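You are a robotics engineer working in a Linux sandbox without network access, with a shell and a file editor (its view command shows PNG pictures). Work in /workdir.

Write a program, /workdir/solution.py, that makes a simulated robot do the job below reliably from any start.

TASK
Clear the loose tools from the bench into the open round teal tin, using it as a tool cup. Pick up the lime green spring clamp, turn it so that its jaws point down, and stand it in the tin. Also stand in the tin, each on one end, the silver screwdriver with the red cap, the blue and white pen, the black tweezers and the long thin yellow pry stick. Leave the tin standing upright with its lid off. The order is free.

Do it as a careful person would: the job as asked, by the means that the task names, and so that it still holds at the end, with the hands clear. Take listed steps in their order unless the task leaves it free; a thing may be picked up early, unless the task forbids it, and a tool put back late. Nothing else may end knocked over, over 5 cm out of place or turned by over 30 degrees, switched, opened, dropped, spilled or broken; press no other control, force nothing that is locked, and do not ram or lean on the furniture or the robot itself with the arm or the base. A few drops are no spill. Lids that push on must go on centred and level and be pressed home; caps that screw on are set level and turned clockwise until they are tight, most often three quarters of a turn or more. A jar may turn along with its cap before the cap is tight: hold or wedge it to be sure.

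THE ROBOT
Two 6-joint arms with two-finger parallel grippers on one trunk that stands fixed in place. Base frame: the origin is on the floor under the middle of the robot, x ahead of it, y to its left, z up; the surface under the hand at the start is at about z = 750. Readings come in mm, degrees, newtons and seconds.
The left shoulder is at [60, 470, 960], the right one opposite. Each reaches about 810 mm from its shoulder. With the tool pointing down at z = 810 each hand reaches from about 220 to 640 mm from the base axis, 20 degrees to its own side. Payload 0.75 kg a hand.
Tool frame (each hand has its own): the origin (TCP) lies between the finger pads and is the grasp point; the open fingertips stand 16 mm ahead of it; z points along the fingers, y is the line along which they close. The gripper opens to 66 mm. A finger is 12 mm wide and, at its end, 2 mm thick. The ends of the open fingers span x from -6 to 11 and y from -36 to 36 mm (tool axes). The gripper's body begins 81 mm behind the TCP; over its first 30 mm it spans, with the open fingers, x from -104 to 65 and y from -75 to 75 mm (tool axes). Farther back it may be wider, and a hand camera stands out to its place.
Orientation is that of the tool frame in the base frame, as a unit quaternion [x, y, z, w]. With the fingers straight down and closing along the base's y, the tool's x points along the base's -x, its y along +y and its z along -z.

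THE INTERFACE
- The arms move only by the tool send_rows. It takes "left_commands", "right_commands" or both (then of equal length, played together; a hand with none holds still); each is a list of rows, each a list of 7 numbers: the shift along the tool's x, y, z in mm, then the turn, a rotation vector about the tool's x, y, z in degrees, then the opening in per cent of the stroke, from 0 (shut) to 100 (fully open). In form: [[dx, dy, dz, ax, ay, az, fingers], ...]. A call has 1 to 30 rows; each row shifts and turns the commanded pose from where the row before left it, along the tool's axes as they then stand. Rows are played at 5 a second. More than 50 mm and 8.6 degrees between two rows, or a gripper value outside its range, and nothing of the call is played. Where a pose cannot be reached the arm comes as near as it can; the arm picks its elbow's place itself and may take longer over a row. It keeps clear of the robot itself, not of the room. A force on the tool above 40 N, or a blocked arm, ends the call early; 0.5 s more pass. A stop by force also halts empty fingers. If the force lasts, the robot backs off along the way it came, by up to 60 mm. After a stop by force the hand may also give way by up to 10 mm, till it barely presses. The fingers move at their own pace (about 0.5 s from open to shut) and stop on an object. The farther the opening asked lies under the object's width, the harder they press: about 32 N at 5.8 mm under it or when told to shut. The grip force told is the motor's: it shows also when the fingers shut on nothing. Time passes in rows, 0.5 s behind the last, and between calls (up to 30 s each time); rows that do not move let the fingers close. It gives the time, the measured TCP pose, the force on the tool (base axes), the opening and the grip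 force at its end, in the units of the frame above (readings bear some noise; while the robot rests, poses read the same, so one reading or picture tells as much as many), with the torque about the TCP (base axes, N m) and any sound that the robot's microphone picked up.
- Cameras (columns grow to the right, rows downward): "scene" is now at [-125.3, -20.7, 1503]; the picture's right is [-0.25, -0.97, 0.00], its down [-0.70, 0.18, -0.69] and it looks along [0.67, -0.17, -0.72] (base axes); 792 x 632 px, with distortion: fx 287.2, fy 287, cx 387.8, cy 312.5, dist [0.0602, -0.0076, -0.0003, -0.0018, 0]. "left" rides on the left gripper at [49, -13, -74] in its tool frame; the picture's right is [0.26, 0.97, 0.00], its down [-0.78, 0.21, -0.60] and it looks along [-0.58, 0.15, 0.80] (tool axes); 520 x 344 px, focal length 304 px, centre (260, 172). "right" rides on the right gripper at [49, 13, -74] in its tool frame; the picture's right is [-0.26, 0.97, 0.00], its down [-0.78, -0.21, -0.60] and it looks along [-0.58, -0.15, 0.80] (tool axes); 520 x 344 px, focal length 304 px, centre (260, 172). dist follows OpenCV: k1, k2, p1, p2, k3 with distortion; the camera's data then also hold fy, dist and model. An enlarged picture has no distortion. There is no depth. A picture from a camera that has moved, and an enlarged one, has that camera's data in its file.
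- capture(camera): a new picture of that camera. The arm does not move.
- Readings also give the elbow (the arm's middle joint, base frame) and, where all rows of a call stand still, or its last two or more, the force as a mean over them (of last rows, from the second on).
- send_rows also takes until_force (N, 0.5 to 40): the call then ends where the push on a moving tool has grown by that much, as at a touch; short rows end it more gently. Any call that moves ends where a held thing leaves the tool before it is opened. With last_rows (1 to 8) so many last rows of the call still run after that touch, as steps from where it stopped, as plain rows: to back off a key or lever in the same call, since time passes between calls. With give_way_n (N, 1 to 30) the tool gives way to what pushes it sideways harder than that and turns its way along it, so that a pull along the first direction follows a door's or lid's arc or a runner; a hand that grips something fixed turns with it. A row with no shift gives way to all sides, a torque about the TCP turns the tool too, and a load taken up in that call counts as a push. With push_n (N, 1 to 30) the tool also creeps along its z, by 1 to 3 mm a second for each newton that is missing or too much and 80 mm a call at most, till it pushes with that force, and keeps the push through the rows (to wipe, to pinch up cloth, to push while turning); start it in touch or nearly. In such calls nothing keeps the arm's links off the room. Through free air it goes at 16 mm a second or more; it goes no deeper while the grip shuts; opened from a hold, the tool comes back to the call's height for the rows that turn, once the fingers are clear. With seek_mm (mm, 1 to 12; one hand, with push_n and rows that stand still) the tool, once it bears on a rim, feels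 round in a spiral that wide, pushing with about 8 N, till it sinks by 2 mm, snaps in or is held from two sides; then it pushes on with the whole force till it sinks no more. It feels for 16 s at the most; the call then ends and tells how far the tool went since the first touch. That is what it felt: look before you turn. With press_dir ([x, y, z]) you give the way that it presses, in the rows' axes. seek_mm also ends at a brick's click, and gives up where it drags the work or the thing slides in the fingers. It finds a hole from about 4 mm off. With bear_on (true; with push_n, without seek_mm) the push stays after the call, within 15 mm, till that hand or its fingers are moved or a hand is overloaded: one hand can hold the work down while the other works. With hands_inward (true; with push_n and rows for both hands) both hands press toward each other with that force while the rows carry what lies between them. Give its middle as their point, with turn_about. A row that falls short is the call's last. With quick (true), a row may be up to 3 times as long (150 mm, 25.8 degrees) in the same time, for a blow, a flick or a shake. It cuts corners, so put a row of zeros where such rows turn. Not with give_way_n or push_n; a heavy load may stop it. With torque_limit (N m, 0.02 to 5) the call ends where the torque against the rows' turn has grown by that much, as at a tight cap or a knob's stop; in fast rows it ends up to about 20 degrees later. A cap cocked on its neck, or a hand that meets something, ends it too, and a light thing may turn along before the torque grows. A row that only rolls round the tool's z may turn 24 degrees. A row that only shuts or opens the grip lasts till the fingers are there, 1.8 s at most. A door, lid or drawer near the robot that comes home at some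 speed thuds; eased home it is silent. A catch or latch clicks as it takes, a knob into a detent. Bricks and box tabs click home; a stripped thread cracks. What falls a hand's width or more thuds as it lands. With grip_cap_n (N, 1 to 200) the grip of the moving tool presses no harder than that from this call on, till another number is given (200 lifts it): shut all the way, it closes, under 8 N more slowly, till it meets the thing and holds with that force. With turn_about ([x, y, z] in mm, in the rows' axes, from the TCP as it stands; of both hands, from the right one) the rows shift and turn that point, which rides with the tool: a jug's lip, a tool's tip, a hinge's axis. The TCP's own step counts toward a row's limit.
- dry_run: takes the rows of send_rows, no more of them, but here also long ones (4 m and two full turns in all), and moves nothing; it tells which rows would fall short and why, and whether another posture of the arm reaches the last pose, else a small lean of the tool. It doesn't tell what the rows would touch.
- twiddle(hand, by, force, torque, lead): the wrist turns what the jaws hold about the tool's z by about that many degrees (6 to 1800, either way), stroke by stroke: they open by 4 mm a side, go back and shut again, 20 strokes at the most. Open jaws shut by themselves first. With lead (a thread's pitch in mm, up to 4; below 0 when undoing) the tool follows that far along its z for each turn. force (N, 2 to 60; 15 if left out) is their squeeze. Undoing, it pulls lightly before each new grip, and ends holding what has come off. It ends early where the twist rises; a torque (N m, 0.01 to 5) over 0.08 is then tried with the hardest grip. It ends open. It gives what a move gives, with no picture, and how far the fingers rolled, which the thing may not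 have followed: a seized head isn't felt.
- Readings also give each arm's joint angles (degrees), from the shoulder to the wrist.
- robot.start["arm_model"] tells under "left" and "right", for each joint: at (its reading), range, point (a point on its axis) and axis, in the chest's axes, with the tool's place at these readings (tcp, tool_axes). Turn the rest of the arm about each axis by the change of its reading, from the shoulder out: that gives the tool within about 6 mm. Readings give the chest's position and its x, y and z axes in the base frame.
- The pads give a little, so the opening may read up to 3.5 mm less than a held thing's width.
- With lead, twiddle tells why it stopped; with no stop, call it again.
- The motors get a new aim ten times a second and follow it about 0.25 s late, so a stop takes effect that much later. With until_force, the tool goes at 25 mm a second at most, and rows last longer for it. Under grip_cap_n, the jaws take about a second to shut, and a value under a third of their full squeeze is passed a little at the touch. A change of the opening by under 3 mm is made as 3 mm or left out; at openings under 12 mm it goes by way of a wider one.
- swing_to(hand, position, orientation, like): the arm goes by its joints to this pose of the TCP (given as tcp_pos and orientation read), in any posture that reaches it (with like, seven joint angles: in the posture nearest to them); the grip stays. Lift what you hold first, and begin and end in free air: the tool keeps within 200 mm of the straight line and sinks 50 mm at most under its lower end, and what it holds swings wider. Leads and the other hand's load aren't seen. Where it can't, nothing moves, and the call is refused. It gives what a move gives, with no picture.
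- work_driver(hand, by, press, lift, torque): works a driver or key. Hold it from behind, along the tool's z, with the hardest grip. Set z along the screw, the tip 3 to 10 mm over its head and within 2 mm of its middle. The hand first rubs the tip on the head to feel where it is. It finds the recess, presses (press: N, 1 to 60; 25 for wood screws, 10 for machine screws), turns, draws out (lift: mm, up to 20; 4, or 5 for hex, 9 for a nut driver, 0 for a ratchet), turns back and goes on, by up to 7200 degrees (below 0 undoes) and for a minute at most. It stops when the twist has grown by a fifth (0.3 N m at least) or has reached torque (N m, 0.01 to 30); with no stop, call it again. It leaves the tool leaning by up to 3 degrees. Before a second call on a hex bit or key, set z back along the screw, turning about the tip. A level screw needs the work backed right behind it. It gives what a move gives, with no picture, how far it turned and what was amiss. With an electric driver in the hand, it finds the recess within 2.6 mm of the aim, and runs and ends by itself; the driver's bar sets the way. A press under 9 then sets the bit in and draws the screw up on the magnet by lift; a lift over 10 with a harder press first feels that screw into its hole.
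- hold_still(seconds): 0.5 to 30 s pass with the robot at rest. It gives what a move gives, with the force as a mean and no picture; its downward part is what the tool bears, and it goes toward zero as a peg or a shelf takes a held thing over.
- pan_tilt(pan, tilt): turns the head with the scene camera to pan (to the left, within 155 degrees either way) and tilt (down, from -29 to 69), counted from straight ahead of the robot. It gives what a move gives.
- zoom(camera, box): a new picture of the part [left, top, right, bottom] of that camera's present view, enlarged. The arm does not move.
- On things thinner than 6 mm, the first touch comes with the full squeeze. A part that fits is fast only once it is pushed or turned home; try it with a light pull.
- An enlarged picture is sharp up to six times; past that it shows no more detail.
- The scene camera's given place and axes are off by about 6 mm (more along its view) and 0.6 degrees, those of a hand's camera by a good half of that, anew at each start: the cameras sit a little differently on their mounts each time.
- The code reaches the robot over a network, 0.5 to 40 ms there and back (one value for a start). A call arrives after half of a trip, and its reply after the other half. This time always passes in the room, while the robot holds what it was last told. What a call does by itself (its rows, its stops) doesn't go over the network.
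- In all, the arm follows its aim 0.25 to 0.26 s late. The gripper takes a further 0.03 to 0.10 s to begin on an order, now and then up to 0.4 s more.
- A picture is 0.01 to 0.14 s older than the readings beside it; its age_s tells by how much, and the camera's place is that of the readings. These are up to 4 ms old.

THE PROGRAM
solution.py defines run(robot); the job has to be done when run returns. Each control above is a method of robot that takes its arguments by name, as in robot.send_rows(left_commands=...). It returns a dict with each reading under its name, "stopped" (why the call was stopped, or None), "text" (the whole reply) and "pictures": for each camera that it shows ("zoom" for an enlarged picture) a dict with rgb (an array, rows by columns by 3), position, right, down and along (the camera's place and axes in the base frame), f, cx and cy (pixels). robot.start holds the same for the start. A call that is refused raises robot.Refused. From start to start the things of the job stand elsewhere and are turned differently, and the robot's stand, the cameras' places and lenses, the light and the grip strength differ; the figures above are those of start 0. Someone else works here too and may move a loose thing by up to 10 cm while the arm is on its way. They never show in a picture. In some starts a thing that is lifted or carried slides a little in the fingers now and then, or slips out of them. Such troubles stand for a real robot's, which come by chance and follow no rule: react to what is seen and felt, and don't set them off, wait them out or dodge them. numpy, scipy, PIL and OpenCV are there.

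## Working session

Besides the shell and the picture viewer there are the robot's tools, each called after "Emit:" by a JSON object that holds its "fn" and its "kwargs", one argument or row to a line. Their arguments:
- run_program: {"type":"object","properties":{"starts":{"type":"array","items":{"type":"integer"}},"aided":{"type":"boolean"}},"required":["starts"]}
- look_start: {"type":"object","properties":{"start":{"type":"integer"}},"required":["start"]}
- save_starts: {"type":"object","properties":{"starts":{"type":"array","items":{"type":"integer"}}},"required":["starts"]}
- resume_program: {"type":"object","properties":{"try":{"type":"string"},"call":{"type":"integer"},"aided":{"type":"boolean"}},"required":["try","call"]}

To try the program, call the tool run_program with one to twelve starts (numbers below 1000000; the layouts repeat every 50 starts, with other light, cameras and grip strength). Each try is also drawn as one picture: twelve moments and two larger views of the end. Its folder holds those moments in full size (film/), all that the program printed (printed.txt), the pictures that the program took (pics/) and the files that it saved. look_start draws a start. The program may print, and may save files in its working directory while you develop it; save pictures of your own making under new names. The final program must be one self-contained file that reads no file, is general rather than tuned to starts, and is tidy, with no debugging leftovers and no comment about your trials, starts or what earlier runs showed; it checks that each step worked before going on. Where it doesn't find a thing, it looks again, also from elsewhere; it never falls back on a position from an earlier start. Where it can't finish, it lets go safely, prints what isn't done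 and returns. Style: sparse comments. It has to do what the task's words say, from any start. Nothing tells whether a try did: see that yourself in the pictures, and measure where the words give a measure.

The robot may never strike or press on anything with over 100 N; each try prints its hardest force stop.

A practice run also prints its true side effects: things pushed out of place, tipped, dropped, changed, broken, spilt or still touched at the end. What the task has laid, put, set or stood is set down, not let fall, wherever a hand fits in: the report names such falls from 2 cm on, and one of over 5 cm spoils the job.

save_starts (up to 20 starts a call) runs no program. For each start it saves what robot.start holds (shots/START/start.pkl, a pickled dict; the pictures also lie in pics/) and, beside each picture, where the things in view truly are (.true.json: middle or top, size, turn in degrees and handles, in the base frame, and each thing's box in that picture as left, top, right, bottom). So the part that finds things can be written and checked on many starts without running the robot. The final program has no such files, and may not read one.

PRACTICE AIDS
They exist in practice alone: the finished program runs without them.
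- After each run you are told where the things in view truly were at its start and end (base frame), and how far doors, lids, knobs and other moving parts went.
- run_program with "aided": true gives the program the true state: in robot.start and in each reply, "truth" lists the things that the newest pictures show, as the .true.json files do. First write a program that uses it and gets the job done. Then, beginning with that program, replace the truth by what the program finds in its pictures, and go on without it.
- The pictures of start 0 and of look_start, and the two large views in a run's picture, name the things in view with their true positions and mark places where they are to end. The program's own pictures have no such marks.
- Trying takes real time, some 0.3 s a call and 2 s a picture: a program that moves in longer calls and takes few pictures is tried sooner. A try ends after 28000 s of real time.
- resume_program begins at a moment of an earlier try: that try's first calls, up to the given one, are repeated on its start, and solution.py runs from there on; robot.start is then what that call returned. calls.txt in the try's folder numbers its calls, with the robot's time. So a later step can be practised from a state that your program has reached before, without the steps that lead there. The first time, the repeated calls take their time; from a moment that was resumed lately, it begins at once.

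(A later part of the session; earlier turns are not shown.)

View /workdir/v/a.png

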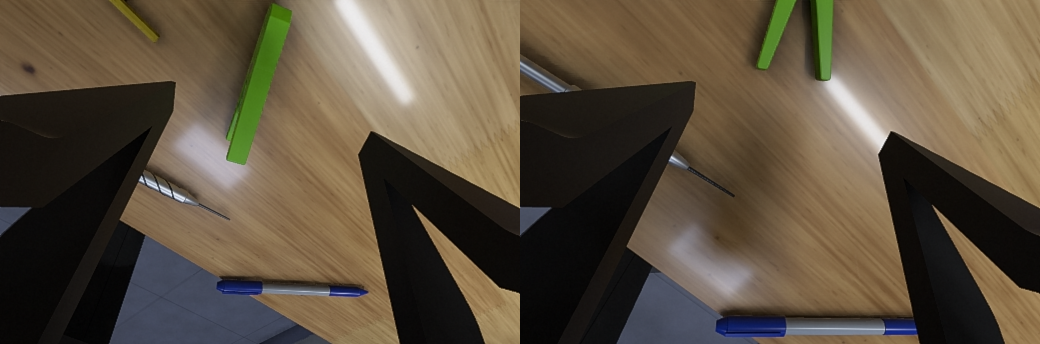

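Emit:
{"fn": "run_program", "kwargs": {
  "starts": [1,8,13,20,26,38],
  "aided": true
}}

```text
start 1: the program ran to its end; ended at 98 s after 80 calls; force stops 0; side effects: none; picture: runs/048_start1/film.png
truly, at the start (base frame, mm): lime spring clamp middle [441.0, -138.0, 755.0], turned -114.0 degrees; teal tin top [442.0, 89.0, 754.0], turned -42.0 degrees; red capped screwdriver middle [372.0, 162.0, 755.0], turned 94.0 degrees; blue pen middle [512.0, -139.0, 755.0], turned 79.0 degrees; black tweezers middle [470.0, 291.0, 754.0], turned -86.0 degrees; yellow pry stick middle [426.0, 308.0, 752.0], turned 110.0 degrees; clamp arm middle [426.0, -131.0, 755.0], turned to -0.0 degrees (shut 0.0, open 28.0); teal tin middle [442.0, 89.0, 781.0], turned -42.0 degrees; red capped screwdriver swivel middle [368.0, 227.0, 755.0], turned to -0.0 degrees (shut 0.0, open 360.0); black tweezers leg middle [466.0, 291.0, 754.0], turned to -0.0 degrees (shut 0.0, open 4.0); teal tin lid middle [550.0, 380.0, 755.0], turned -90.0 degrees; glue brush middle [620.0, -62.0, 754.0], turned -90.0 degrees; test button middle [645.0, 25.0, 773.0], slid to -0.0 (shut 0.0, open 2.0); heating plate switch middle [663.0, 310.0, 782.0], turned to -9.0 degrees (shut -9.0, open 9.0); heat dial middle [653.0, 164.0, 779.0], turned to 0.0 degrees (shut 0.0, open 180.0); logic board middle [635.0, -160.0, 751.0], turned -86.0 degrees
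truly, at the end (base frame, mm): lime spring clamp middle [434.0, 99.0, 792.0], turned 88.0 degrees; teal tin top [442.0, 89.0, 754.0], turned -42.0 degrees; red capped screwdriver middle [372.0, 162.0, 755.0], turned 94.0 degrees; blue pen middle [512.0, -139.0, 755.0], turned 79.0 degrees; black tweezers middle [470.0, 291.0, 754.0], turned -86.0 degrees; yellow pry stick middle [426.0, 308.0, 752.0], turned 110.0 degrees; squeezed glue tube middle [498.0, 644.0, 757.0], turned -90.0 degrees; black tweezers leg middle [466.0, 291.0, 754.0], turned to -0.0 degrees (shut 0.0, open 4.0); teal tin lid middle [550.0, 380.0, 755.0], turned -90.0 degrees; red capped screwdriver swivel middle [368.0, 227.0, 755.0], turned to -0.0 degrees (shut 0.0, open 360.0); blue test board middle [623.0, 544.0, 757.0], turned -45.0 degrees; pink pick middle [592.0, 670.0, 761.0], turned -28.0 degrees; curing button middle [670.0, -440.0, 813.0], slid to -0.0 (shut 0.0, open 2.0); right white box middle [592.0, 681.0, 778.0], turned -93.0 degrees; shielded earpiece speaker middle [647.0, 380.0, 754.0], turned -88.0 degrees; removed phone display middle [624.0, 719.0, 807.0], turned -128.0 degrees
truly, parts that move: clamp arm turns from 0 (shut) to 28 (open) degrees: -0 at the start, -0 to 28 on the way, -0 at the end; red capped screwdriver swivel turns from 0 (shut) to 360 (open) degrees: -0 at the start, -0 to -0 on the way, -0 at the end; black tweezers leg turns from 0 (shut) to 4 (open) degrees: -0 at the start, -0 to -0 on the way, -0 at the end; test button slides from 0 (shut) to 2 (open) mm: -0 at the start, -0 to -0 on the way, -0 at the end; heating plate switch turns from -9 (shut) to 9 (open) degrees: -9 at the start, -9 to -9 on the way, -9 at the end; heat dial turns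 from 0 (shut) to 180 (open) degrees: 0 at the start, 0 to 0 on the way, 0 at the end; curing button slides from 0 (shut) to 2 (open) mm: -0 at the start, -0 to -0 on the way, -0 at the end; cleaner start button slides from 0 (shut) to 2 (open) mm: -0 at the start, -0 to -0 on the way, -0 at the end
Not done: standing the tweezers in the tin.
Not done: standing the screwdriver in the tin.
Not done: standing the pen in the tin.
Not done: standing the stick in the tin.

start 8: the program ran to its end; ended at 168 s after 123 calls; force stops 0; side effects: none; picture: runs/048_start8/film.png
truly, at the start (base frame, mm): lime spring clamp middle [601.0, -154.0, 755.0], turned 42.0 degrees; teal tin top [606.0, 44.0, 754.0], turned -72.0 degrees; red capped screwdriver middle [437.0, 130.0, 755.0], turned -96.0 degrees; blue pen middle [578.0, -67.0, 755.0], turned 150.0 degrees; black tweezers middle [611.0, 179.0, 754.0], turned -170.0 degrees; yellow pry stick middle [446.0, 300.0, 752.0], turned -67.0 degrees; red capped screwdriver swivel middle [431.0, 66.0, 755.0], turned to -0.0 degrees (shut 0.0, open 360.0); teal tin middle [606.0, 44.0, 781.0], turned -72.0 degrees; black tweezers leg middle [611.0, 183.0, 754.0], turned to -0.0 degrees (shut 0.0, open 4.0); teal tin lid middle [600.0, 330.0, 755.0], turned -90.0 degrees
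truly, at the end (base frame, mm): lime spring clamp middle [619.0, 37.0, 792.0], turned -68.0 degrees; teal tin top [606.0, 44.0, 754.0], turned -72.0 degrees; red capped screwdriver middle [437.0, 130.0, 755.0], turned -96.0 degrees; blue pen middle [578.0, -67.0, 755.0], turned 150.0 degrees; black tweezers middle [611.0, 179.0, 754.0], turned -170.0 degrees; yellow pry stick middle [446.0, 300.0, 752.0], turned -67.0 degrees; small glue cap middle [475.0, 629.0, 751.0], turned -90.0 degrees; squeezed glue tube middle [548.0, 594.0, 757.0], turned -90.0 degrees; teal tin lid middle [600.0, 330.0, 755.0], turned -90.0 degrees; pink pick middle [642.0, 620.0, 761.0], turned -28.0 degrees; right white box middle [642.0, 631.0, 778.0], turned -93.0 degrees; large foam tray middle [571.0, 748.0, 761.0], turned -95.0 degrees; blue test board middle [673.0, 494.0, 757.0], turned -45.0 degrees; white tablet frame middle [561.0, 753.0, 753.0], turned -96.0 degrees
truly, parts that move: red capped screwdriver swivel turns from 0 (shut) to 360 (open) degrees: -0 at the start, -0 to -0 on the way, -0 at the end; black tweezers leg turns from 0 (shut) to 4 (open) degrees: -0 at the start, -0 to -0 on the way, -0 at the end; clamp arm turns from 0 (shut) to 28 (open) degrees: -0 at the start, -0 to 28 on the way, -0 at the end; test button slides from 0 (shut) to 2 (open) mm: -0 at the start, -0 to -0 on the way, -0 at the end; cleaner start button slides from 0 (shut) to 2 (open) mm: -0 at the start, -0 to -0 on the way, -0 at the end; cleaner lid turns from 0 (shut) to 105 (open) degrees: -0 at the start, -0 to -0 on the way, -0 at the end; heat dial turns from 0 (shut) to 180 (open) degrees: 0 at the start, 0 to 0 on the way, 0 at the end; heating plate switch turns from -9 (shut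) to 9 (open) degrees: -9 at the start, -9 to -9 on the way, -9 at the end
Not done: standing the tweezers in the tin.
Not done: standing the screwdriver in the tin.
Not done: standing the pen in the tin.
Not done: standing the stick in the tin.

start 13: the program ran to its end; ended at 169 s after 126 calls; force stops 0; side effects: none; picture: runs/048_start13/film.png
truly, at the start (base frame, mm): lime spring clamp middle [509.0, -126.0, 755.0], turned -11.0 degrees; teal tin top [413.0, 84.0, 754.0], turned 123.0 degrees; red capped screwdriver middle [330.0, 20.0, 755.0], turned 84.0 degrees; blue pen middle [402.0, -76.0, 755.0], turned 165.0 degrees; black tweezers middle [464.0, 169.0, 754.0], turned -163.0 degrees; yellow pry stick middle [343.0, 339.0, 752.0], turned -16.0 degrees; teal tin middle [413.0, 84.0, 781.0], turned 123.0 degrees; black tweezers leg middle [463.0, 173.0, 754.0], turned to -0.0 degrees (shut 0.0, open 4.0); red capped screwdriver swivel middle [337.0, 85.0, 755.0], turned to -0.0 degrees (shut 0.0, open 360.0); teal tin lid middle [500.0, 330.0, 755.0], turned -90.0 degrees; heating plate switch middle [613.0, 260.0, 782.0], turned to -9.0 degrees (shut -9.0, open 9.0); heat dial middle [603.0, 114.0, 779.0], turned to 0.0 degrees (shut 0.0, open 180.0); clamp arm middle [506.0, -142.0, 755.0], turned to -0.0 degrees (shut 0.0, open 28.0); shielded earpiece speaker middle [597.0, 330.0, 754.0], turned -88.0 degrees; clear mixed flex bag middle [623.0, 332.0, 754.0]; slim earpiece speaker middle [625.0, 331.0, 753.0], turned -91.0 degrees
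truly, at the end (base frame, mm): lime spring clamp middle [407.0, 95.0, 791.0], turned 86.0 degrees; teal tin top [415.0, 85.0, 754.0], turned 123.0 degrees; red capped screwdriver middle [330.0, 20.0, 755.0], turned 84.0 degrees; blue pen middle [402.0, -76.0, 755.0], turned 165.0 degrees; black tweezers middle [464.0, 169.0, 754.0], turned -163.0 degrees; yellow pry stick middle [343.0, 339.0, 752.0], turned -16.0 degrees; squeezed glue tube middle [448.0, 594.0, 757.0], turned -90.0 degrees; teal tin lid middle [500.0, 330.0, 755.0], turned -90.0 degrees; pink pick middle [542.0, 620.0, 761.0], turned -28.0 degrees; right white box middle [542.0, 632.0, 778.0], turned -93.0 degrees; blue test board middle [573.0, 494.0, 757.0], turned -44.0 degrees; curing button middle [620.0, -490.0, 813.0], slid to -0.0 (shut 0.0, open 2.0); removed phone display middle [574.0, 669.0, 807.0], turned -128.0 degrees; white film scrap middle [471.0, 740.0, 763.0], turned -60.0 degrees; large foam tray middle [471.0, 749.0, 761.0], turned -95.0 degrees; glue pot lid middle [588.0, -353.0, 766.0], turned -90.0 degrees
truly, parts that move: black tweezers leg turns from 0 (shut) to 4 (open) degrees: -0 at the start, -0 to -0 on the way, -0 at the end; red capped screwdriver swivel turns from 0 (shut) to 360 (open) degrees: -0 at the start, -0 to -0 on the way, -0 at the end; heating plate switch turns from -9 (shut) to 9 (open) degrees: -9 at the start, -9 to -9 on the way, -9 at the end; heat dial turns from 0 (shut) to 180 (open) degrees: 0 at the start, 0 to 0 on the way, 0 at the end; clamp arm turns from 0 (shut) to 28 (open) degrees: -0 at the start, -0 to 28 on the way, -0 at the end; curing button slides from 0 (shut) to 2 (open) mm: -0 at the start, -0 to -0 on the way, -0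 at the end; test button slides from 0 (shut) to 2 (open) mm: -0 at the start, -0 to -0 on the way, -0 at the end; cleaner lid turns from 0 (shut) to 105 (open) degrees: -0 at the start, -0 to -0 on the way, -0 at the end
Not done: standing the tweezers in the tin.
Not done: standing the screwdriver in the tin.
Not done: standing the pen in the tin.
Not done: standing the stick in the tin.

start 20: the program ran to its end; ended at 318 s after 198 calls; force stops 0; side effects: none; picture: runs/048_start20/film.png
truly, at the start (base frame, mm): lime spring clamp middle [545.0, -49.0, 755.0], turned -90.0 degrees; teal tin top [457.0, 96.0, 754.0], turned 4.0 degrees; red capped screwdriver middle [326.0, 94.0, 754.0], turned 119.0 degrees; blue pen middle [353.0, -184.0, 755.0], turned 72.0 degrees; black tweezers middle [549.0, 128.0, 754.0], turned -118.0 degrees; yellow pry stick middle [418.0, 211.0, 752.0], turned -14.0 degrees; red capped screwdriver swivel middle [294.0, 150.0, 754.0], turned to 0.0 degrees (shut 0.0, open 360.0); teal tin middle [457.0, 96.0, 781.0], turned 4.0 degrees; teal tin lid middle [500.0, 330.0, 755.0], turned -90.0 degrees; black tweezers leg middle [545.0, 130.0, 754.0], turned to -0.0 degrees (shut 0.0, open 4.0); heating plate switch middle [613.0, 260.0, 782.0], turned to -9.0 degrees (shut -9.0, open 9.0); heat dial middle [603.0, 114.0, 779.0], turned to 0.0 degrees (shut 0.0, open 180.0); shielded earpiece speaker middle [597.0, 330.0, 754.0], turned -88.0 degrees; clamp arm middle [529.0, -49.0, 755.0], turned to -0.0 degrees (shut 0.0, open 28.0); clear mixed flex bag middle [623.0, 332.0, 754.0]; slim earpiece speaker middle [625.0, 331.0, 753.0], turned -91.0 degrees
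truly, at the end (base frame, mm): lime spring clamp middle [469.0, 88.0, 792.0], turned -72.0 degrees; teal tin top [457.0, 96.0, 754.0], turned 4.0 degrees; red capped screwdriver middle [326.0, 94.0, 754.0], turned 119.0 degrees; blue pen middle [353.0, -184.0, 755.0], turned 72.0 degrees; black tweezers middle [549.0, 128.0, 754.0], turned -118.0 degrees; yellow pry stick middle [418.0, 211.0, 752.0], turned -14.0 degrees; small glue cap middle [375.0, 629.0, 751.0], turned -90.0 degrees; squeezed glue tube middle [448.0, 594.0, 757.0], turned -90.0 degrees; teal tin lid middle [500.0, 330.0, 755.0], turned -90.0 degrees; pink pick middle [542.0, 620.0, 761.0], turned -28.0 degrees; right white box middle [542.0, 631.0, 778.0], turned -93.0 degrees; blue test board middle [573.0, 494.0, 757.0], turned -45.0 degrees; curing button middle [620.0, -490.0, 813.0], slid to -0.0 (shut 0.0, open 2.0); removed phone display middle [574.0, 669.0, 807.0], turned -128.0 degrees; white film scrap middle [472.0, 740.0, 763.0], turned -60.0 degrees; large foam tray middle [471.0, 748.0, 761.0], turned -95.0 degrees
truly, parts that move: red capped screwdriver swivel turns from 0 (shut) to 360 (open) degrees: 0 at the start, 0 to 0 on the way, 0 at the end; black tweezers leg turns from 0 (shut) to 4 (open) degrees: -0 at the start, -0 to -0 on the way, -0 at the end; heating plate switch turns from -9 (shut) to 9 (open) degrees: -9 at the start, -9 to -9 on the way, -9 at the end; heat dial turns from 0 (shut) to 180 (open) degrees: 0 at the start, 0 to 0 on the way, 0 at the end; clamp arm turns from 0 (shut) to 28 (open) degrees: -0 at the start, -0 to 28 on the way, -0 at the end; curing button slides from 0 (shut) to 2 (open) mm: -0 at the start, -0 to -0 on the way, -0 at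 the end; cleaner start button slides from 0 (shut) to 2 (open) mm: -0 at the start, -0 to -0 on the way, -0 at the end; cleaner lid turns from 0 (shut) to 105 (open) degrees: -0 at the start, -0 to -0 on the way, -0 at the end
Not done: standing the tweezers in the tin.
Not done: standing the screwdriver in the tin.
Not done: standing the pen in the tin.
Not done: standing the stick in the tin.

start 26: the program ran to its end; ended at 125 s after 94 calls; force stops 0; side effects: none; picture: runs/048_start26/film.png
truly, at the start (base frame, mm): lime spring clamp middle [515.0, -104.0, 755.0], turned -106.0 degrees; teal tin top [424.0, 48.0, 754.0], turned 52.0 degrees; red capped screwdriver middle [346.0, -62.0, 755.0], turned 88.0 degrees; blue pen middle [459.0, -286.0, 755.0], turned 80.0 degrees; black tweezers middle [402.0, 138.0, 754.0], turned -170.0 degrees; yellow pry stick middle [378.0, 252.0, 752.0], turned -164.0 degrees; red capped screwdriver swivel middle [349.0, 3.0, 755.0], turned to -0.0 degrees (shut 0.0, open 360.0); black tweezers leg middle [402.0, 142.0, 754.0], turned to -0.0 degrees (shut 0.0, open 4.0); teal tin middle [424.0, 48.0, 781.0], turned 52.0 degrees; clamp arm middle [500.0, -100.0, 755.0], turned to -0.0 degrees (shut 0.0, open 28.0); glue brush middle [570.0, -162.0, 754.0], turned -90.0 degrees; test button middle [595.0, -75.0, 773.0], slid to -0.0 (shut 0.0, open 2.0); teal tin lid middle [500.0, 280.0, 755.0], turned -90.0 degrees; logic board middle [585.0, -260.0, 751.0], turned -86.0 degrees; speaker tester middle [625.0, -45.0, 763.0], turned -90.0 degrees; heat dial middle [603.0, 64.0, 779.0], turned to 0.0 degrees (shut 0.0, open 180.0)
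truly, at the end (base frame, mm): lime spring clamp middle [414.0, 59.0, 792.0], turned 67.0 degrees; teal tin top [424.0, 48.0, 754.0], turned 52.0 degrees; red capped screwdriver middle [346.0, -62.0, 755.0], turned 88.0 degrees; blue pen middle [459.0, -286.0, 755.0], turned 80.0 degrees; black tweezers middle [402.0, 138.0, 754.0], turned -170.0 degrees; yellow pry stick middle [378.0, 252.0, 752.0], turned -164.0 degrees; small glue cap middle [375.0, 579.0, 751.0], turned -90.0 degrees; squeezed glue tube middle [448.0, 544.0, 757.0], turned -90.0 degrees; right white box middle [542.0, 582.0, 778.0], turned -93.0 degrees; pink pick middle [542.0, 570.0, 761.0], turned -28.0 degrees; white film scrap middle [471.0, 690.0, 763.0], turned -60.0 degrees; removed phone display middle [574.0, 619.0, 807.0], turned -128.0 degrees; large foam tray middle [471.0, 699.0, 761.0], turned -95.0 degrees; purple pick case middle [562.0, 558.0, 758.0], turned -93.0 degrees; white tablet frame middle [461.0, 703.0, 753.0], turned -96.0 degrees; blue test board middle [573.0, 444.0, 757.0], turned -44.0 degrees
truly, parts that move: red capped screwdriver swivel turns from 0 (shut) to 360 (open) degrees: -0 at the start, -0 to -0 on the way, -0 at the end; black tweezers leg turns from 0 (shut) to 4 (open) degrees: -0 at the start, -0 to -0 on the way, -0 at the end; clamp arm turns from 0 (shut) to 28 (open) degrees: -0 at the start, -0 to 28 on the way, -0 at the end; test button slides from 0 (shut) to 2 (open) mm: -0 at the start, -0 to -0 on the way, -0 at the end; heat dial turns from 0 (shut) to 180 (open) degrees: 0 at the start, 0 to 0 on the way, 0 at the end; curing button slides from 0 (shut) to 2 (open) mm: -0 at the start, -0 to -0 on the way, -0 at the end; heating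 plate switch turns from -9 (shut) to 9 (open) degrees: -9 at the start, -9 to -9 on the way, -9 at the end
Not done: standing the tweezers in the tin.
Not done: standing the screwdriver in the tin.
Not done: standing the pen in the tin.
Not done: standing the stick in the tin.

start 38: the program ran to its end; ended at 122 s after 86 calls; force stops 0; side effects: none; picture: runs/048_start38/film.png
truly, at the start (base frame, mm): lime spring clamp middle [552.0, -114.0, 755.0], turned 180.0 degrees; teal tin top [496.0, 29.0, 754.0], turned 16.0 degrees; red capped screwdriver middle [435.0, 187.0, 755.0], turned -98.0 degrees; blue pen middle [445.0, -194.0, 755.0], turned 53.0 degrees; black tweezers middle [562.0, 216.0, 754.0], turned 29.0 degrees; yellow pry stick middle [478.0, 283.0, 752.0], turned 103.0 degrees; black tweezers leg middle [564.0, 212.0, 754.0], turned to -0.0 degrees (shut 0.0, open 4.0); teal tin lid middle [550.0, 380.0, 755.0], turned -90.0 degrees; heating plate switch middle [663.0, 310.0, 782.0], turned to -9.0 degrees (shut -9.0, open 9.0); teal tin middle [496.0, 29.0, 781.0], turned 16.0 degrees; heat dial middle [653.0, 164.0, 779.0], turned to 0.0 degrees (shut 0.0, open 180.0); shielded earpiece speaker middle [647.0, 380.0, 754.0], turned -88.0 degrees; clear mixed flex bag middle [673.0, 382.0, 754.0]; slim earpiece speaker middle [675.0, 381.0, 753.0], turned -91.0 degrees; heating plate middle [735.0, 230.0, 784.0], turned -90.0 degrees; clamp arm middle [552.0, -98.0, 755.0], turned to -0.0 degrees (shut 0.0, open 28.0)
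truly, at the end (base frame, mm): lime spring clamp middle [492.0, 42.0, 791.0], turned 93.0 degrees; teal tin top [496.0, 29.0, 754.0], turned 16.0 degrees; red capped screwdriver middle [435.0, 187.0, 755.0], turned -98.0 degrees; blue pen middle [445.0, -194.0, 755.0], turned 53.0 degrees; black tweezers middle [562.0, 216.0, 754.0], turned 29.0 degrees; yellow pry stick middle [478.0, 283.0, 752.0], turned 103.0 degrees; squeezed glue tube middle [498.0, 644.0, 757.0], turned -90.0 degrees; teal tin lid middle [550.0, 380.0, 755.0], turned -90.0 degrees; blue test board middle [623.0, 544.0, 757.0], turned -45.0 degrees; pink pick middle [592.0, 670.0, 761.0], turned -28.0 degrees; curing button middle [670.0, -440.0, 813.0], slid to -0.0 (shut 0.0, open 2.0); right white box middle [592.0, 681.0, 778.0], turned -93.0 degrees; shielded earpiece speaker middle [647.0, 380.0, 754.0], turned -88.0 degrees; removed phone display middle [624.0, 719.0, 807.0], turned -128.0 degrees; glue pot lid middle [638.0, -303.0, 766.0], turned -90.0 degrees
truly, parts that move: black tweezers leg turns from 0 (shut) to 4 (open) degrees: -0 at the start, -0 to -0 on the way, -0 at the end; heating plate switch turns from -9 (shut) to 9 (open) degrees: -9 at the start, -9 to -9 on the way, -9 at the end; heat dial turns from 0 (shut) to 180 (open) degrees: 0 at the start, 0 to 0 on the way, 0 at the end; clamp arm turns from 0 (shut) to 28 (open) degrees: -0 at the start, -0 to 28 on the way, -0 at the end; curing button slides from 0 (shut) to 2 (open) mm: -0 at the start, -0 to -0 on the way, -0 at the end; test button slides from 0 (shut) to 2 (open) mm: -0 at the start, -0 to -0 on the way, -0 at the end; cleaner start button slides from 0 (shut) to 2 (open) mm: -0 at the start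, -0 to -0 on the way, -0 at the end; red capped screwdriver swivel turns from 0 (shut) to 360 (open) degrees: -0 at the start, -0 to -0 on the way, -0 at the end
Not done: standing the tweezers in the tin.
Not done: standing the screwdriver in the tin.
Not done: standing the pen in the tin.
Not done: standing the stick in the tin.
```

```bash
cd /workdir && for r in runs/048_*; do echo == $r; grep -A6 LAYFLAT $r/log.txt | grep -v SURVEY | cut -c1-140; grep -E "SETBACK|STOP|tight|RELAY" $r/log.txt; done
```

```text
== runs/048_start1
  6 LAYFLAT [434.4 -140.7] 66.20
  8   near 0.48 [-22.2 -17.0] -8.37
  8   near 0.38 [1.0 -2.9] 15.16
  8 EDGE 0.48 [412.2 -157.7] 57.83
  8   near 0.80 [-3.9 -1.9] 0.13
 12 PICK clamp right [1.0 70.0 17.0 0.0 12.0 1.5] aside 0 fix [0.0 0.0]
== runs/048_start13
  6 LAYFLAT [518.8 -131.2] 169.52
  8   near 0.38 [14.2 -5.0] 10.05
  8   near 0.41 [-9.0 -5.1] 11.75
  8 EDGE 0.41 [509.8 -136.4] 1.27
  8   near 0.75 [-7.3 -11.9] 1.23
 12 RELAY to [480.0 -195.0] 105.00
 12 RELAY to [480.0 -195.0] 105.00
 18 RELAY to [460.0 -195.0] 105.00
== runs/048_start20
 20 LAYFLAT [509.4 -53.2] 89.15
 22   near 0.76 [19.0 7.8] -10.36
 22   near 0.36 [15.5 9.5] -13.09
 22 EDGE 0.76 [528.5 -45.4] 78.79
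 22   near 0.78 [23.5 8.7] -5.19
 40 RELAY to [440.0 -70.0] -30.00
 40 RELAY to [440.0 -70.0] -30.00
 40   tight route right 138.71 -3.00 -3.00
 42   tight route right 3.00 3.00 136.68
 60 RELAY to [440.0 -70.0] -30.00
 60   tight route right 140.30 5.49 5.49
== runs/048_start26
  6 LAYFLAT [516.2 -101.0] 74.49
  8   near 0.40 [-3.3 -6.3] 11.71
  8   near 0.50 [-3.5 -11.1] 11.15
  8 EDGE 0.50 [512.7 -112.1] -94.36
  8   near 0.81 [-10.9 -3.4] 2.53
 12 PICK clamp right [1.0 70.0 27.7 0.0 -12.0 5.5] aside 0 fix [0.0 0.0]
 12   tight route right 132.54 3.00 3.00
== runs/048_start38
  6 LAYFLAT [551.9 -115.6] -0.01
  8   near 0.39 [-21.6 -1.0] 14.73
  8   near 0.49 [3.9 5.7] 14.32
  8 EDGE 0.49 [555.8 -109.9] -165.69
  8   near 0.80 [3.2 13.5] 4.22
 12 PICK clamp right [1.0 70.0 22.3 0.0 0.0 0.8] aside 0 fix [0.0 0.0]
== runs/048_start8
  6 LAYFLAT [620.9 -165.6] -137.89
  8   near 0.43 [14.8 13.2] -13.92
  8   near 0.53 [-5.6 2.0] -13.17
  8 EDGE 0.53 [615.3 -163.5] 28.94
  8   near 0.82 [-13.1 7.6] -3.53
 12 RELAY to [460.0 -45.0] -75.00
 12 RELAY to [460.0 -45.0] -75.00
 18 RELAY to [460.0 -45.0] -75.00
```

```bash
cd /workdir && cut -c1-260 runs/048_start20/log.txt | head -50; cat runs/048_start20/printed.txt; ls runs/048_start20/pics | head -40
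```

```text
 20 SURVEY t=39 tin 0.66, tin 0.83, lid 0.41, lid 0.97, cla 0.79, twe 0.13, scr -1.00, pen 0.83, sti -0.00, cla -1.00, twe 0.51, scr 0.82, pen 0.04, sti 0.81, twe 0.15, twe 0.52, twe 0.10, twe 0.11, twe 0.10, twe 0.01, twe 0.04, twe 0.74 tin [433.0 93.9 750.0]
 20 LAYFLAT [509.4 -53.2] 89.15
 22   near 0.76 [19.0 7.8] -10.36
 22   near 0.36 [15.5 9.5] -13.09
 22 EDGE 0.76 [528.5 -45.4] 78.79
 22   near 0.78 [23.5 8.7] -5.19
 40 SURVEY t=83 tin 0.65, tin 0.83, tin 0.65, tin 0.83, lid 0.42, lid 0.97, cla 0.79, twe 0.18, scr -1.00, pen 0.83, sti -0.00, cla -1.00, twe 0.51, scr 0.83, pen 0.03, sti 0.81, twe 0.16, twe 0.52, twe 0.10, twe 0.10, twe 0.10, twe 0.01, twe 0.02, twe 0.73 ti
 40 RELAY to [440.0 -70.0] -30.00
 40 PICK clamp right [1.0 69.0 0.0 -20.0 0.0 8.8] aside 13 fix [0.0 0.0]
 40   tight route right 138.71 -3.00 -3.00
 42   near 0.19 [25.5 6.2] -0.86
 42   tight route right 3.00 3.00 136.68
 60 SURVEY t=129 tin 0.63, tin 0.84, tin 0.63, tin 0.84, lid 0.40, lid 0.97, cla 0.78, twe 0.14, scr -1.00, pen 0.83, sti -0.00, cla -1.00, twe 0.51, scr 0.83, pen 0.05, sti 0.81, twe 0.15, twe 0.51, twe 0.10, twe 0.09, twe 0.10, twe 0.01, twe 0.24, twe 0.73 t
 60 RELAY to [440.0 -70.0] -30.00
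 60 PICK clamp right [-1.0 8.0 0.0 24.0 0.0 7.8] aside 13 fix [20.8 5.4]
 60   tight route right 140.30 5.49 5.49
 62   near 0.81 [4.2 3.4] -5.09
 65   near 0.76 [-2.1 -1.8] -3.58
 75   felt True [-3.6 0.7 -16.4] astray [-0.7 0.2] force [-12.9 -13.6 8.6]
 77 TEXT left_mean force: [5.81, 1.32, 0.0]
 77 TEXT right_mean force: [-12.27, -13.05, 5.09]
 80   felt True [0.3 0.1 -0.1] astray [-0.4 -0.3] force [-21.3 -22.1 11.9]
 83   lifted 4.80 grip z -2.09
 83   lay [421.9 -45.2 766.0]
 91   felt True [1.3 0.8 -8.9] astray [1.1 0.7] force [-15.1 -19.6 10.2]
112 SURVEY t=207 tin 0.63, tin 0.83, tin 0.63, tin 0.83, lid 0.40, lid 0.97, cla 0.84, twe 0.18, scr -1.00, pen 0.83, sti -0.11, cla -1.00, twe 0.51, scr 0.83, pen 0.05, sti 0.81, twe 0.14, twe 0.51, twe 0.10, twe 0.09, twe 0.10, twe 0.01, twe 0.23, twe 0.74 t
112 PICK clamp left [1.0 70.0 22.3 0.0 0.0 0.2] aside 0 fix [21.7 7.8]
115   near 0.61 [-3.9 -13.0] 0.47
118   near 0.57 [1.1 2.9] 0.54
121   near 0.49 [0.3 0.6] 0.15
127   felt True [0.9 -5.9 -4.3] astray [0.1 -2.2] force [3.0 -9.1 12.7]
132   felt True [0.4 -0.2 -0.3] astray [1.1 -2.6] force [5.6 -15.8 12.0]
134 TEXT heard: thud
135   lifted 12.30 grip z 2.57
140   align 0.92 tin 0.82 [454.8 101.9] [-1.7 -1.0 2.6] [-1.8 -6.6 7.6]
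140   way [0.7 -2.9] lean 0@0 az -76 gap 99
143   held 0.47 [-11.0 -3.2 -6.9] 3.4 deg tin 0.77
143   way [1.1 -2.8] lean 0@0 az -68 gap 99
147   held 0.52 [-1.0 -2.4 2.3] 0.3 deg tin 0.83
148   online 1.14
172   felt False [1.7 2.2 -74.9] astray [0.6 0.8] force [-11.2 7.6 7.0]
172   DOWN [1.7 -2.0 6.4]
179   align 0.77 tin 0.67 [454.7 100.6] [-2.0 -1.9 3.9] [-1.3 -5.2 7.0]
179     in clamp 0.96 [3.1 -2.9 2.6] lean 11@-79
198 SURVEY t=318 tin 0.49, tin 0.68, tin 0.49, tin 0.68, lid 0.43, lid 0.97, cla -1.00, twe 0.18, scr -1.00, pen 0.83, sti -1.00, cla -1.00, twe 0.51, scr 0.83, pen 0.05, sti 0.81, twe 0.15, twe 0.51, twe 0.10, twe 0.08, twe 0.10, twe 0.01, twe 0.50, twe 0.74 
198 END t=318
Not done: standing the tweezers in the tin.
Not done: standing the screwdriver in the tin.
Not done: standing the pen in the tin.
Not done: standing the stick in the tin.
000_left.json
000_left.png
000_right.json
000_right.png
000_scene.json
000_scene.png
005_scene.json
005_scene.png
006_zoom.json
006_zoom.png
007_zoom.json
007_zoom.png
008_zoom.json
008_zoom.png
009_zoom.json
009_zoom.png
011_zoom.json
011_zoom.png
012_zoom.json
012_zoom.png
013_zoom.json
013_zoom.png
016_right.json
016_right.png
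020_right.json
020_right.png
024_left.json
024_left.png
028_right.json
028_right.png
031_scene.json
031_scene.png
032_zoom.json
032_zoom.png
033_zoom.json
033_zoom.png
034_zoom.json
034_zoom.png
036_zoom.json
036_zoom.png
```

View /workdir/runs/048_start20/pics/028_right.png

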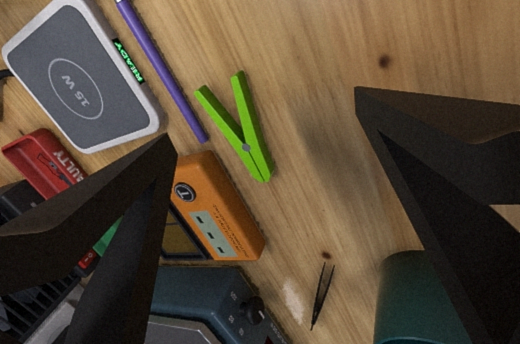

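```bash
cd /workdir && ./build.sh final && wc -l solution.py && awk 'length>130' solution.py | wc -l && awk 'length>120' solution.py | wc -l && grep -nE "open\(|pickle|truth|dbg|log\(|start [0-9]|trial|run 0" solution.py; cat src/kin.py src/cam.py
```

```text
1571 solution.py
0
15
718:        self.logs = np.log(balanced(rgb, np.median(casts or [np.zeros(3)], 0)) + 10)
731:        logs = np.log(rgb[v, u] + 10)
"""Stands the clamp, tweezers, pry stick, screwdriver and pen in the teal tin."""
import contextlib
import itertools

import cv2
import numpy as np
from scipy import ndimage
from scipy.spatial.transform import Rotation

# Lengths are in mm and angles in degrees, in the base frame unless noted.
BENCH = 750.0
UP = np.array([0.0, 0.0, 1.0])
TIN_RADIUS, TIN_BORE, TIN_FLOOR, TIN_RIM = 30.0, 28.0, BENCH + 3, BENCH + 62
LID_RADIUS, LID_TOP = 32.5, BENCH + 11

SIDE = {"left": -1.0, "right": 1.0}
SHOULDER = {"left": np.array([60.0, 470.0, 960.0]), "right": np.array([60.0, -470.0, 960.0])}
UPPER_ARM, FOREARM, HAND, CRANK = 305.94, 300.0, 200.0, 11.31
JOINT_LOW = np.array([-60.0, -60.0, 24.0, -90.0, 14.0, -170.0])
JOINT_HIGH = np.array([110.0, 66.0, 160.0, 165.0, 120.0, 170.0])
FINGERTIP = np.array([2.5, 0.0, 16.0])
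PARK = np.array([-4.0, -28.0, 128.0, 0.0, 70.0, 0.0])
RANDOM = np.random.default_rng(0)


# ---------------------------------------------------------------- geometry

def unit(v):
    v = np.asarray(v, float)
    return v / np.linalg.norm(v, axis=-1, keepdims=True)


def heading(deg):
    a = np.radians(deg)
    return np.stack([np.cos(a), np.sin(a), np.zeros_like(a)], -1)


def bearing(v):
    return np.degrees(np.arctan2(v[..., 1], v[..., 0]))


def turn(axis, deg):
    """Rotation matrices about a coordinate axis; deg may be an array."""
    a = np.radians(np.asarray(deg, float))
    i = "xyz".index(axis)
    j, k = (i + 1) % 3, (i + 2) % 3
    R = np.zeros(a.shape + (3, 3))
    R[..., i, i] = 1
    R[..., j, j] = R[..., k, k] = np.cos(a)
    R[..., k, j] = np.sin(a)
    R[..., j, k] = -np.sin(a)
    return R


def spin(rotvec_deg):
    return Rotation.from_rotvec(np.radians(rotvec_deg)).as_matrix()


def spin_of(R):
    return np.degrees(Rotation.from_matrix(R).as_rotvec())


def aligning(a, b):
    """The shortest rotation that takes direction a to direction b."""
    a, b = unit(a), unit(b)
    axis = np.cross(a, b)
    sine = np.linalg.norm(axis)
    return spin(axis / max(sine, 1e-9) * np.degrees(np.arctan2(sine, a @ b)))


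def arm_frames(hand, q):
    """Elbow, wrist, TCP and tool orientation at the joint angles q."""
    q, s = np.asarray(q, float), SIDE[hand]
    yaw = turn("z", s * q[..., 0])
    fore = yaw @ turn("y", q[..., 1] + q[..., 2])
    R = fore @ turn("z", s * q[..., 3]) @ turn("y", q[..., 4]) @ turn("z", s * q[..., 5])
    elbow = SHOULDER[hand] + UPPER_ARM * (yaw @ turn("y", q[..., 1] + CRANK))[..., 2]
    wrist = elbow + FOREARM * fore[..., 2]
    return elbow, wrist, wrist + HAND * R[..., 2], R


def fk(hand, q):
    return arm_frames(hand, q)[2:]


def ik(hand, p, R):
    """Elbow-up joint angles; a pose out of reach gives an almost stretched arm, which in_range rejects."""
    s = SIDE[hand]
    w = p - HAND * R[..., 2] - SHOULDER[hand]
    far = np.linalg.norm(w, axis=-1)
    d = np.clip(far, 50, UPPER_ARM + FOREARM - 2.2)
    az = bearing(w)
    lift = np.degrees(np.arccos(w[..., 2] / far) - np.arccos((UPPER_ARM**2 + d * d - FOREARM**2) / (2 * UPPER_ARM * d)))
    bend = np.degrees(np.arccos((d * d - UPPER_ARM**2 - FOREARM**2) / (2 * UPPER_ARM * FOREARM)))
    M = np.swapaxes(turn("z", az) @ turn("y", lift + bend), -1, -2) @ R
    roll = np.degrees(np.arctan2(M[..., 1, 2], M[..., 0, 2]))
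    pitch = np.degrees(np.arccos(np.clip(M[..., 2, 2], -1, 1)))
    twist = np.degrees(np.arctan2(M[..., 2, 1], -M[..., 2, 0]))
    return np.stack([s * az, lift - CRANK, bend + CRANK, s * roll, pitch, s * twist], -1)


def overreach(q, margin=0.0):
    return np.maximum(0, np.maximum(JOINT_LOW - q, q - JOINT_HIGH) + margin).sum(-1)


def in_range(q, margin=0.0):
    return overreach(q, margin) == 0


def hand_boxes(opening):
    """Boxes round the fingers and round the gripper's body: rows of x from, x to, half width, z from, z to."""
    h = opening / 2
    fingers = [(-5, 9, h + 4, 10, 16), (-9, 11, h + 8, 2, 10), (-14, 13, h + 14, -12, 2),
               (-18, 16, h + 21, -25, -12), (-22, 20, h + 27, -40, -25), (-30, 31, h + 32, -81, -40)]
    body = [(-28, 28, 75, -111, -81), (30, 68, 10, -110, -88), (-108, -30, 22, -138, -96), (-32, 32, 36, -235, -111)]
    return np.array(fingers, float), np.array(body, float)


def box_points(boxes):
    return np.array([(x, y, z) for x0, x1, half, z0, z1 in boxes for x in (x0, x1) for z in (z0, z1)
                     for y in np.linspace(-half, half, 2 + int(half / 22))])


def box_gap(boxes, points):
    """Distance of points, given in the tool frame, from the nearest box."""
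    x, y, z = (points[..., i, None] for i in range(3))
    x0, x1, half, z0, z1 = boxes.T
    outside = np.stack([np.maximum(x0 - x, x - x1), np.abs(y) - half, np.maximum(z0 - z, z - z1)])
    return (np.linalg.norm(np.maximum(outside, 0), axis=0) + np.minimum(outside.max(0), 0)).min(-1)


# ---------------------------------------------------------------- cameras

WOOD_TINT = np.array([0.19, 0.0, -0.37])
WORK_AREA = np.array([(x, y, BENCH) for x in range(330, 561, 8) for y in range(-350, 451, 8)])


def ramp(x, low, high):
    return np.clip((x - low) / (high - low), 0, 1)


def balanced(rgb, cast):
    """The picture without its cast. Burnt-out white stays white, and burnt-out red on wood is restored."""
    r, g, b = (rgb * np.exp(-cast * ramp(rgb.min(-1, keepdims=True), 250, 220))).transpose(2, 0, 1)
    restored = g * np.clip(np.sqrt(g / (b + 1)), 1, 1.22) * ramp(rgb[..., 0], 240, 250)
    return np.dstack([np.maximum(r, restored), g, b]).astype(np.float32)


def colour_maps(logs):
    """How much each pixel is of each colour. Black and dull are log scales, of use only in differences."""
    r, g, b = logs.transpose(2, 0, 1)
    red, blue = r - g, b - g
    wood = ramp(red, -0.03, 0.04) * ramp(red, 0.5, 0.4) * ramp(red - blue, 0.2, 0.32) * ramp(red - blue, 1.25, 1.05)
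    lit = (wood > 0.9) & (g > 4.0)
    light = logs.max(-1) - (np.median(r[lit]) if lit.any() else 5.1)
    return {
        "lime": ramp(red, -0.02, -0.14) * ramp(blue - red, -0.1, -0.3),
        "yellow": ramp(blue + red, -0.4, -0.7) * ramp(red, -0.08, 0.0) * ramp(red, 0.42, 0.3),
        "blue": ramp(blue, 0.2, 0.45) * ramp(red, 0.1, 0.0),
        "red": ramp(red, 0.5, 0.8) * ramp(blue, -0.35, -0.15),
        "grey": ramp(np.abs(red - blue + 0.05), 0.4, 0.2) * ramp(np.abs(red), 0.25, 0.15) * ramp(light, -1.7, -1.2),
        "teal": ramp(red, -0.1, -0.25) * ramp(blue, -0.3, -0.15) * ramp(blue, 0.35, 0.2),
        "wood": wood * ramp(light, -1.3, -0.9),
        "black": -light / 0.7 - 0.8 * ramp(blue, 0.2, 0.4),
        "dull": -r,
    }


class View:
    """A picture and its camera, whose given place is moved by shift.
    Casts gathers the colour casts of that camera's pictures; their median is taken out."""

    def __init__(self, picture, casts, shift=0.0):
        self.position = np.array(picture["position"], float) + shift
        axes = np.array([picture[k] for k in ("right", "down", "along")], float).T
        self.axes = Rotation.from_matrix(axes).as_matrix()
        self.f = np.array([picture["f"], picture.get("fy", picture["f"])], float)
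        self.centre = np.array([picture["cx"], picture["cy"]], float)
        self.dist = picture.get("dist")
        self.size = np.array(picture["rgb"].shape[1::-1])
        rgb = cv2.GaussianBlur(picture["rgb"].astype(np.float32), (0, 0), 0.8)
        casts += self.cast_on_wood(rgb)
        self.logs = np.log(balanced(rgb, np.median(casts or [np.zeros(3)], 0)) + 10)
        self.as_read, self.change = (self.position, self.axes), None
        maps = colour_maps(self.logs)
        self.layer = {name: i for i, name in enumerate(maps)}
        self.maps = np.concatenate(list(maps.values())).astype(np.float32)
        self.clear = np.ones(picture["rgb"].shape[:2], np.float32)

    def cast_on_wood(self, rgb):
        """The cast, as a list of one or none, from the bench top where that is not dark, burnt out or paled by glare."""
        uv = self.project(WORK_AREA[(WORK_AREA - self.position) @ self.axes[:, 2] > 20])
        u, v = uv[((uv >= 0) & (uv < self.size)).all(1)].astype(int).T
        if len(u) < 200:
            return []
        logs = np.log(rgb[v, u] + 10)
        tints = (logs - logs[:, 1:2])[(logs[:, 1] > np.percentile(logs[:, 1], 60) - 0.4) & (rgb[v, u].max(1) < 245)]
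        if len(tints) < 0.3 * len(logs):
            return []
        warmth = tints[:, 0] - tints[:, 2]
        return [np.median(tints[warmth >= np.median(warmth)], 0) - WOOD_TINT]

    def since(self, earlier, target):
        """Takes over the correction of an earlier view from the same place, and notes what has changed near the target."""
        self.position = self.position + earlier.position - earlier.as_read[0]
        self.axes = earlier.axes @ earlier.as_read[1].T @ self.axes
        creep = np.c_[np.eye(2), self.project(target) - earlier.project(target)]
        self.change = self.logs - cv2.warpAffine(earlier.logs, creep, self.logs.shape[1::-1], borderMode=cv2.BORDER_REPLICATE)
        return self

    def project(self, points):
        d = (np.asarray(points, np.float32) - self.position.astype(np.float32)) @ self.axes.astype(np.float32)
        xy = d[..., :2] / np.maximum(d[..., 2:], 1)
        if self.dist is not None:
            r2 = (xy**2).sum(-1, keepdims=True)
            xy = xy * (1 + self.dist[0] * r2 + self.dist[1] * r2**2)
        return self.centre.astype(np.float32) + self.f.astype(np.float32) * xy

    def on_level(self, pixels, z):
        xy = (np.asarray(pixels, float) - self.centre) / self.f
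        d = np.concatenate([xy, np.ones_like(xy[..., :1])], -1) @ self.axes.T
        return self.position + d * (z - self.position[2]) / np.minimum(d[..., 2:], -1e-3)

    def pixels_of(self, colour):
        i, height = self.layer[colour], self.size[1]
        return self.maps[i * height:(i + 1) * height]

    def colour_at(self, uv, colours):
        """Colours names one map, or one for each place along the last axis of the pixels."""
        rows = np.array([self.layer[c] for c in np.atleast_1d(colours)], np.float32) * int(self.size[1])
        return lookup(self.maps, uv[..., 0] - 0.5, np.clip(uv[..., 1] - 0.5, 0, int(self.size[1]) - 1) + rows)

    def seen_at(self, uv):
        return lookup(self.clear, uv[..., 0] - 0.5, uv[..., 1] - 0.5, cv2.BORDER_CONSTANT)

    def hide(self, points, margin=0):
        """Leaves out the part of the picture that a body with these corners covers."""
        hull = cv2.convexHull(np.clip(self.project(points), -9999, 9999).astype(np.int32))
        cv2.fillConvexPoly(self.clear, hull, 0)
        cv2.polylines(self.clear, [hull], True, 0, 2 * int(margin) + 1)

    def hide_fingers(self, arm):
        h = arm.width / 2
        for side in (-1, 1):
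            corners = [(x, side * y, z) for xs, ys, z in (((-4, 8), (h, h + 2), 16), ((-22, 22), (h + 6, h + 30), -45))
                       for x in xs for y in ys]
            self.hide(arm.p + np.array(corners) @ arm.R.T, self.f[0] / 50)


def lookup(image, u, v, border=cv2.BORDER_REPLICATE):
    rows = (np.resize(a.astype(np.float32, copy=False), (a.size // 256 + 1, 256)) for a in (u, v))
    found = cv2.remap(image, *rows, cv2.INTER_LINEAR, borderMode=border)
    return found.reshape(-1, *image.shape[2:])[:u.size].reshape(u.shape + image.shape[2:])


def box_corners(centre, half):
    return centre + np.array([(x, y, z) for x in (-1, 1) for y in (-1, 1) for z in (-1, 1)]) * half


def pillar(centre, radius, top):
    ring = centre * [1, 1, 0] + radius * heading(np.arange(0, 360, 20.0))
    return np.concatenate([ring + BENCH * UP, ring + top * UP])
```

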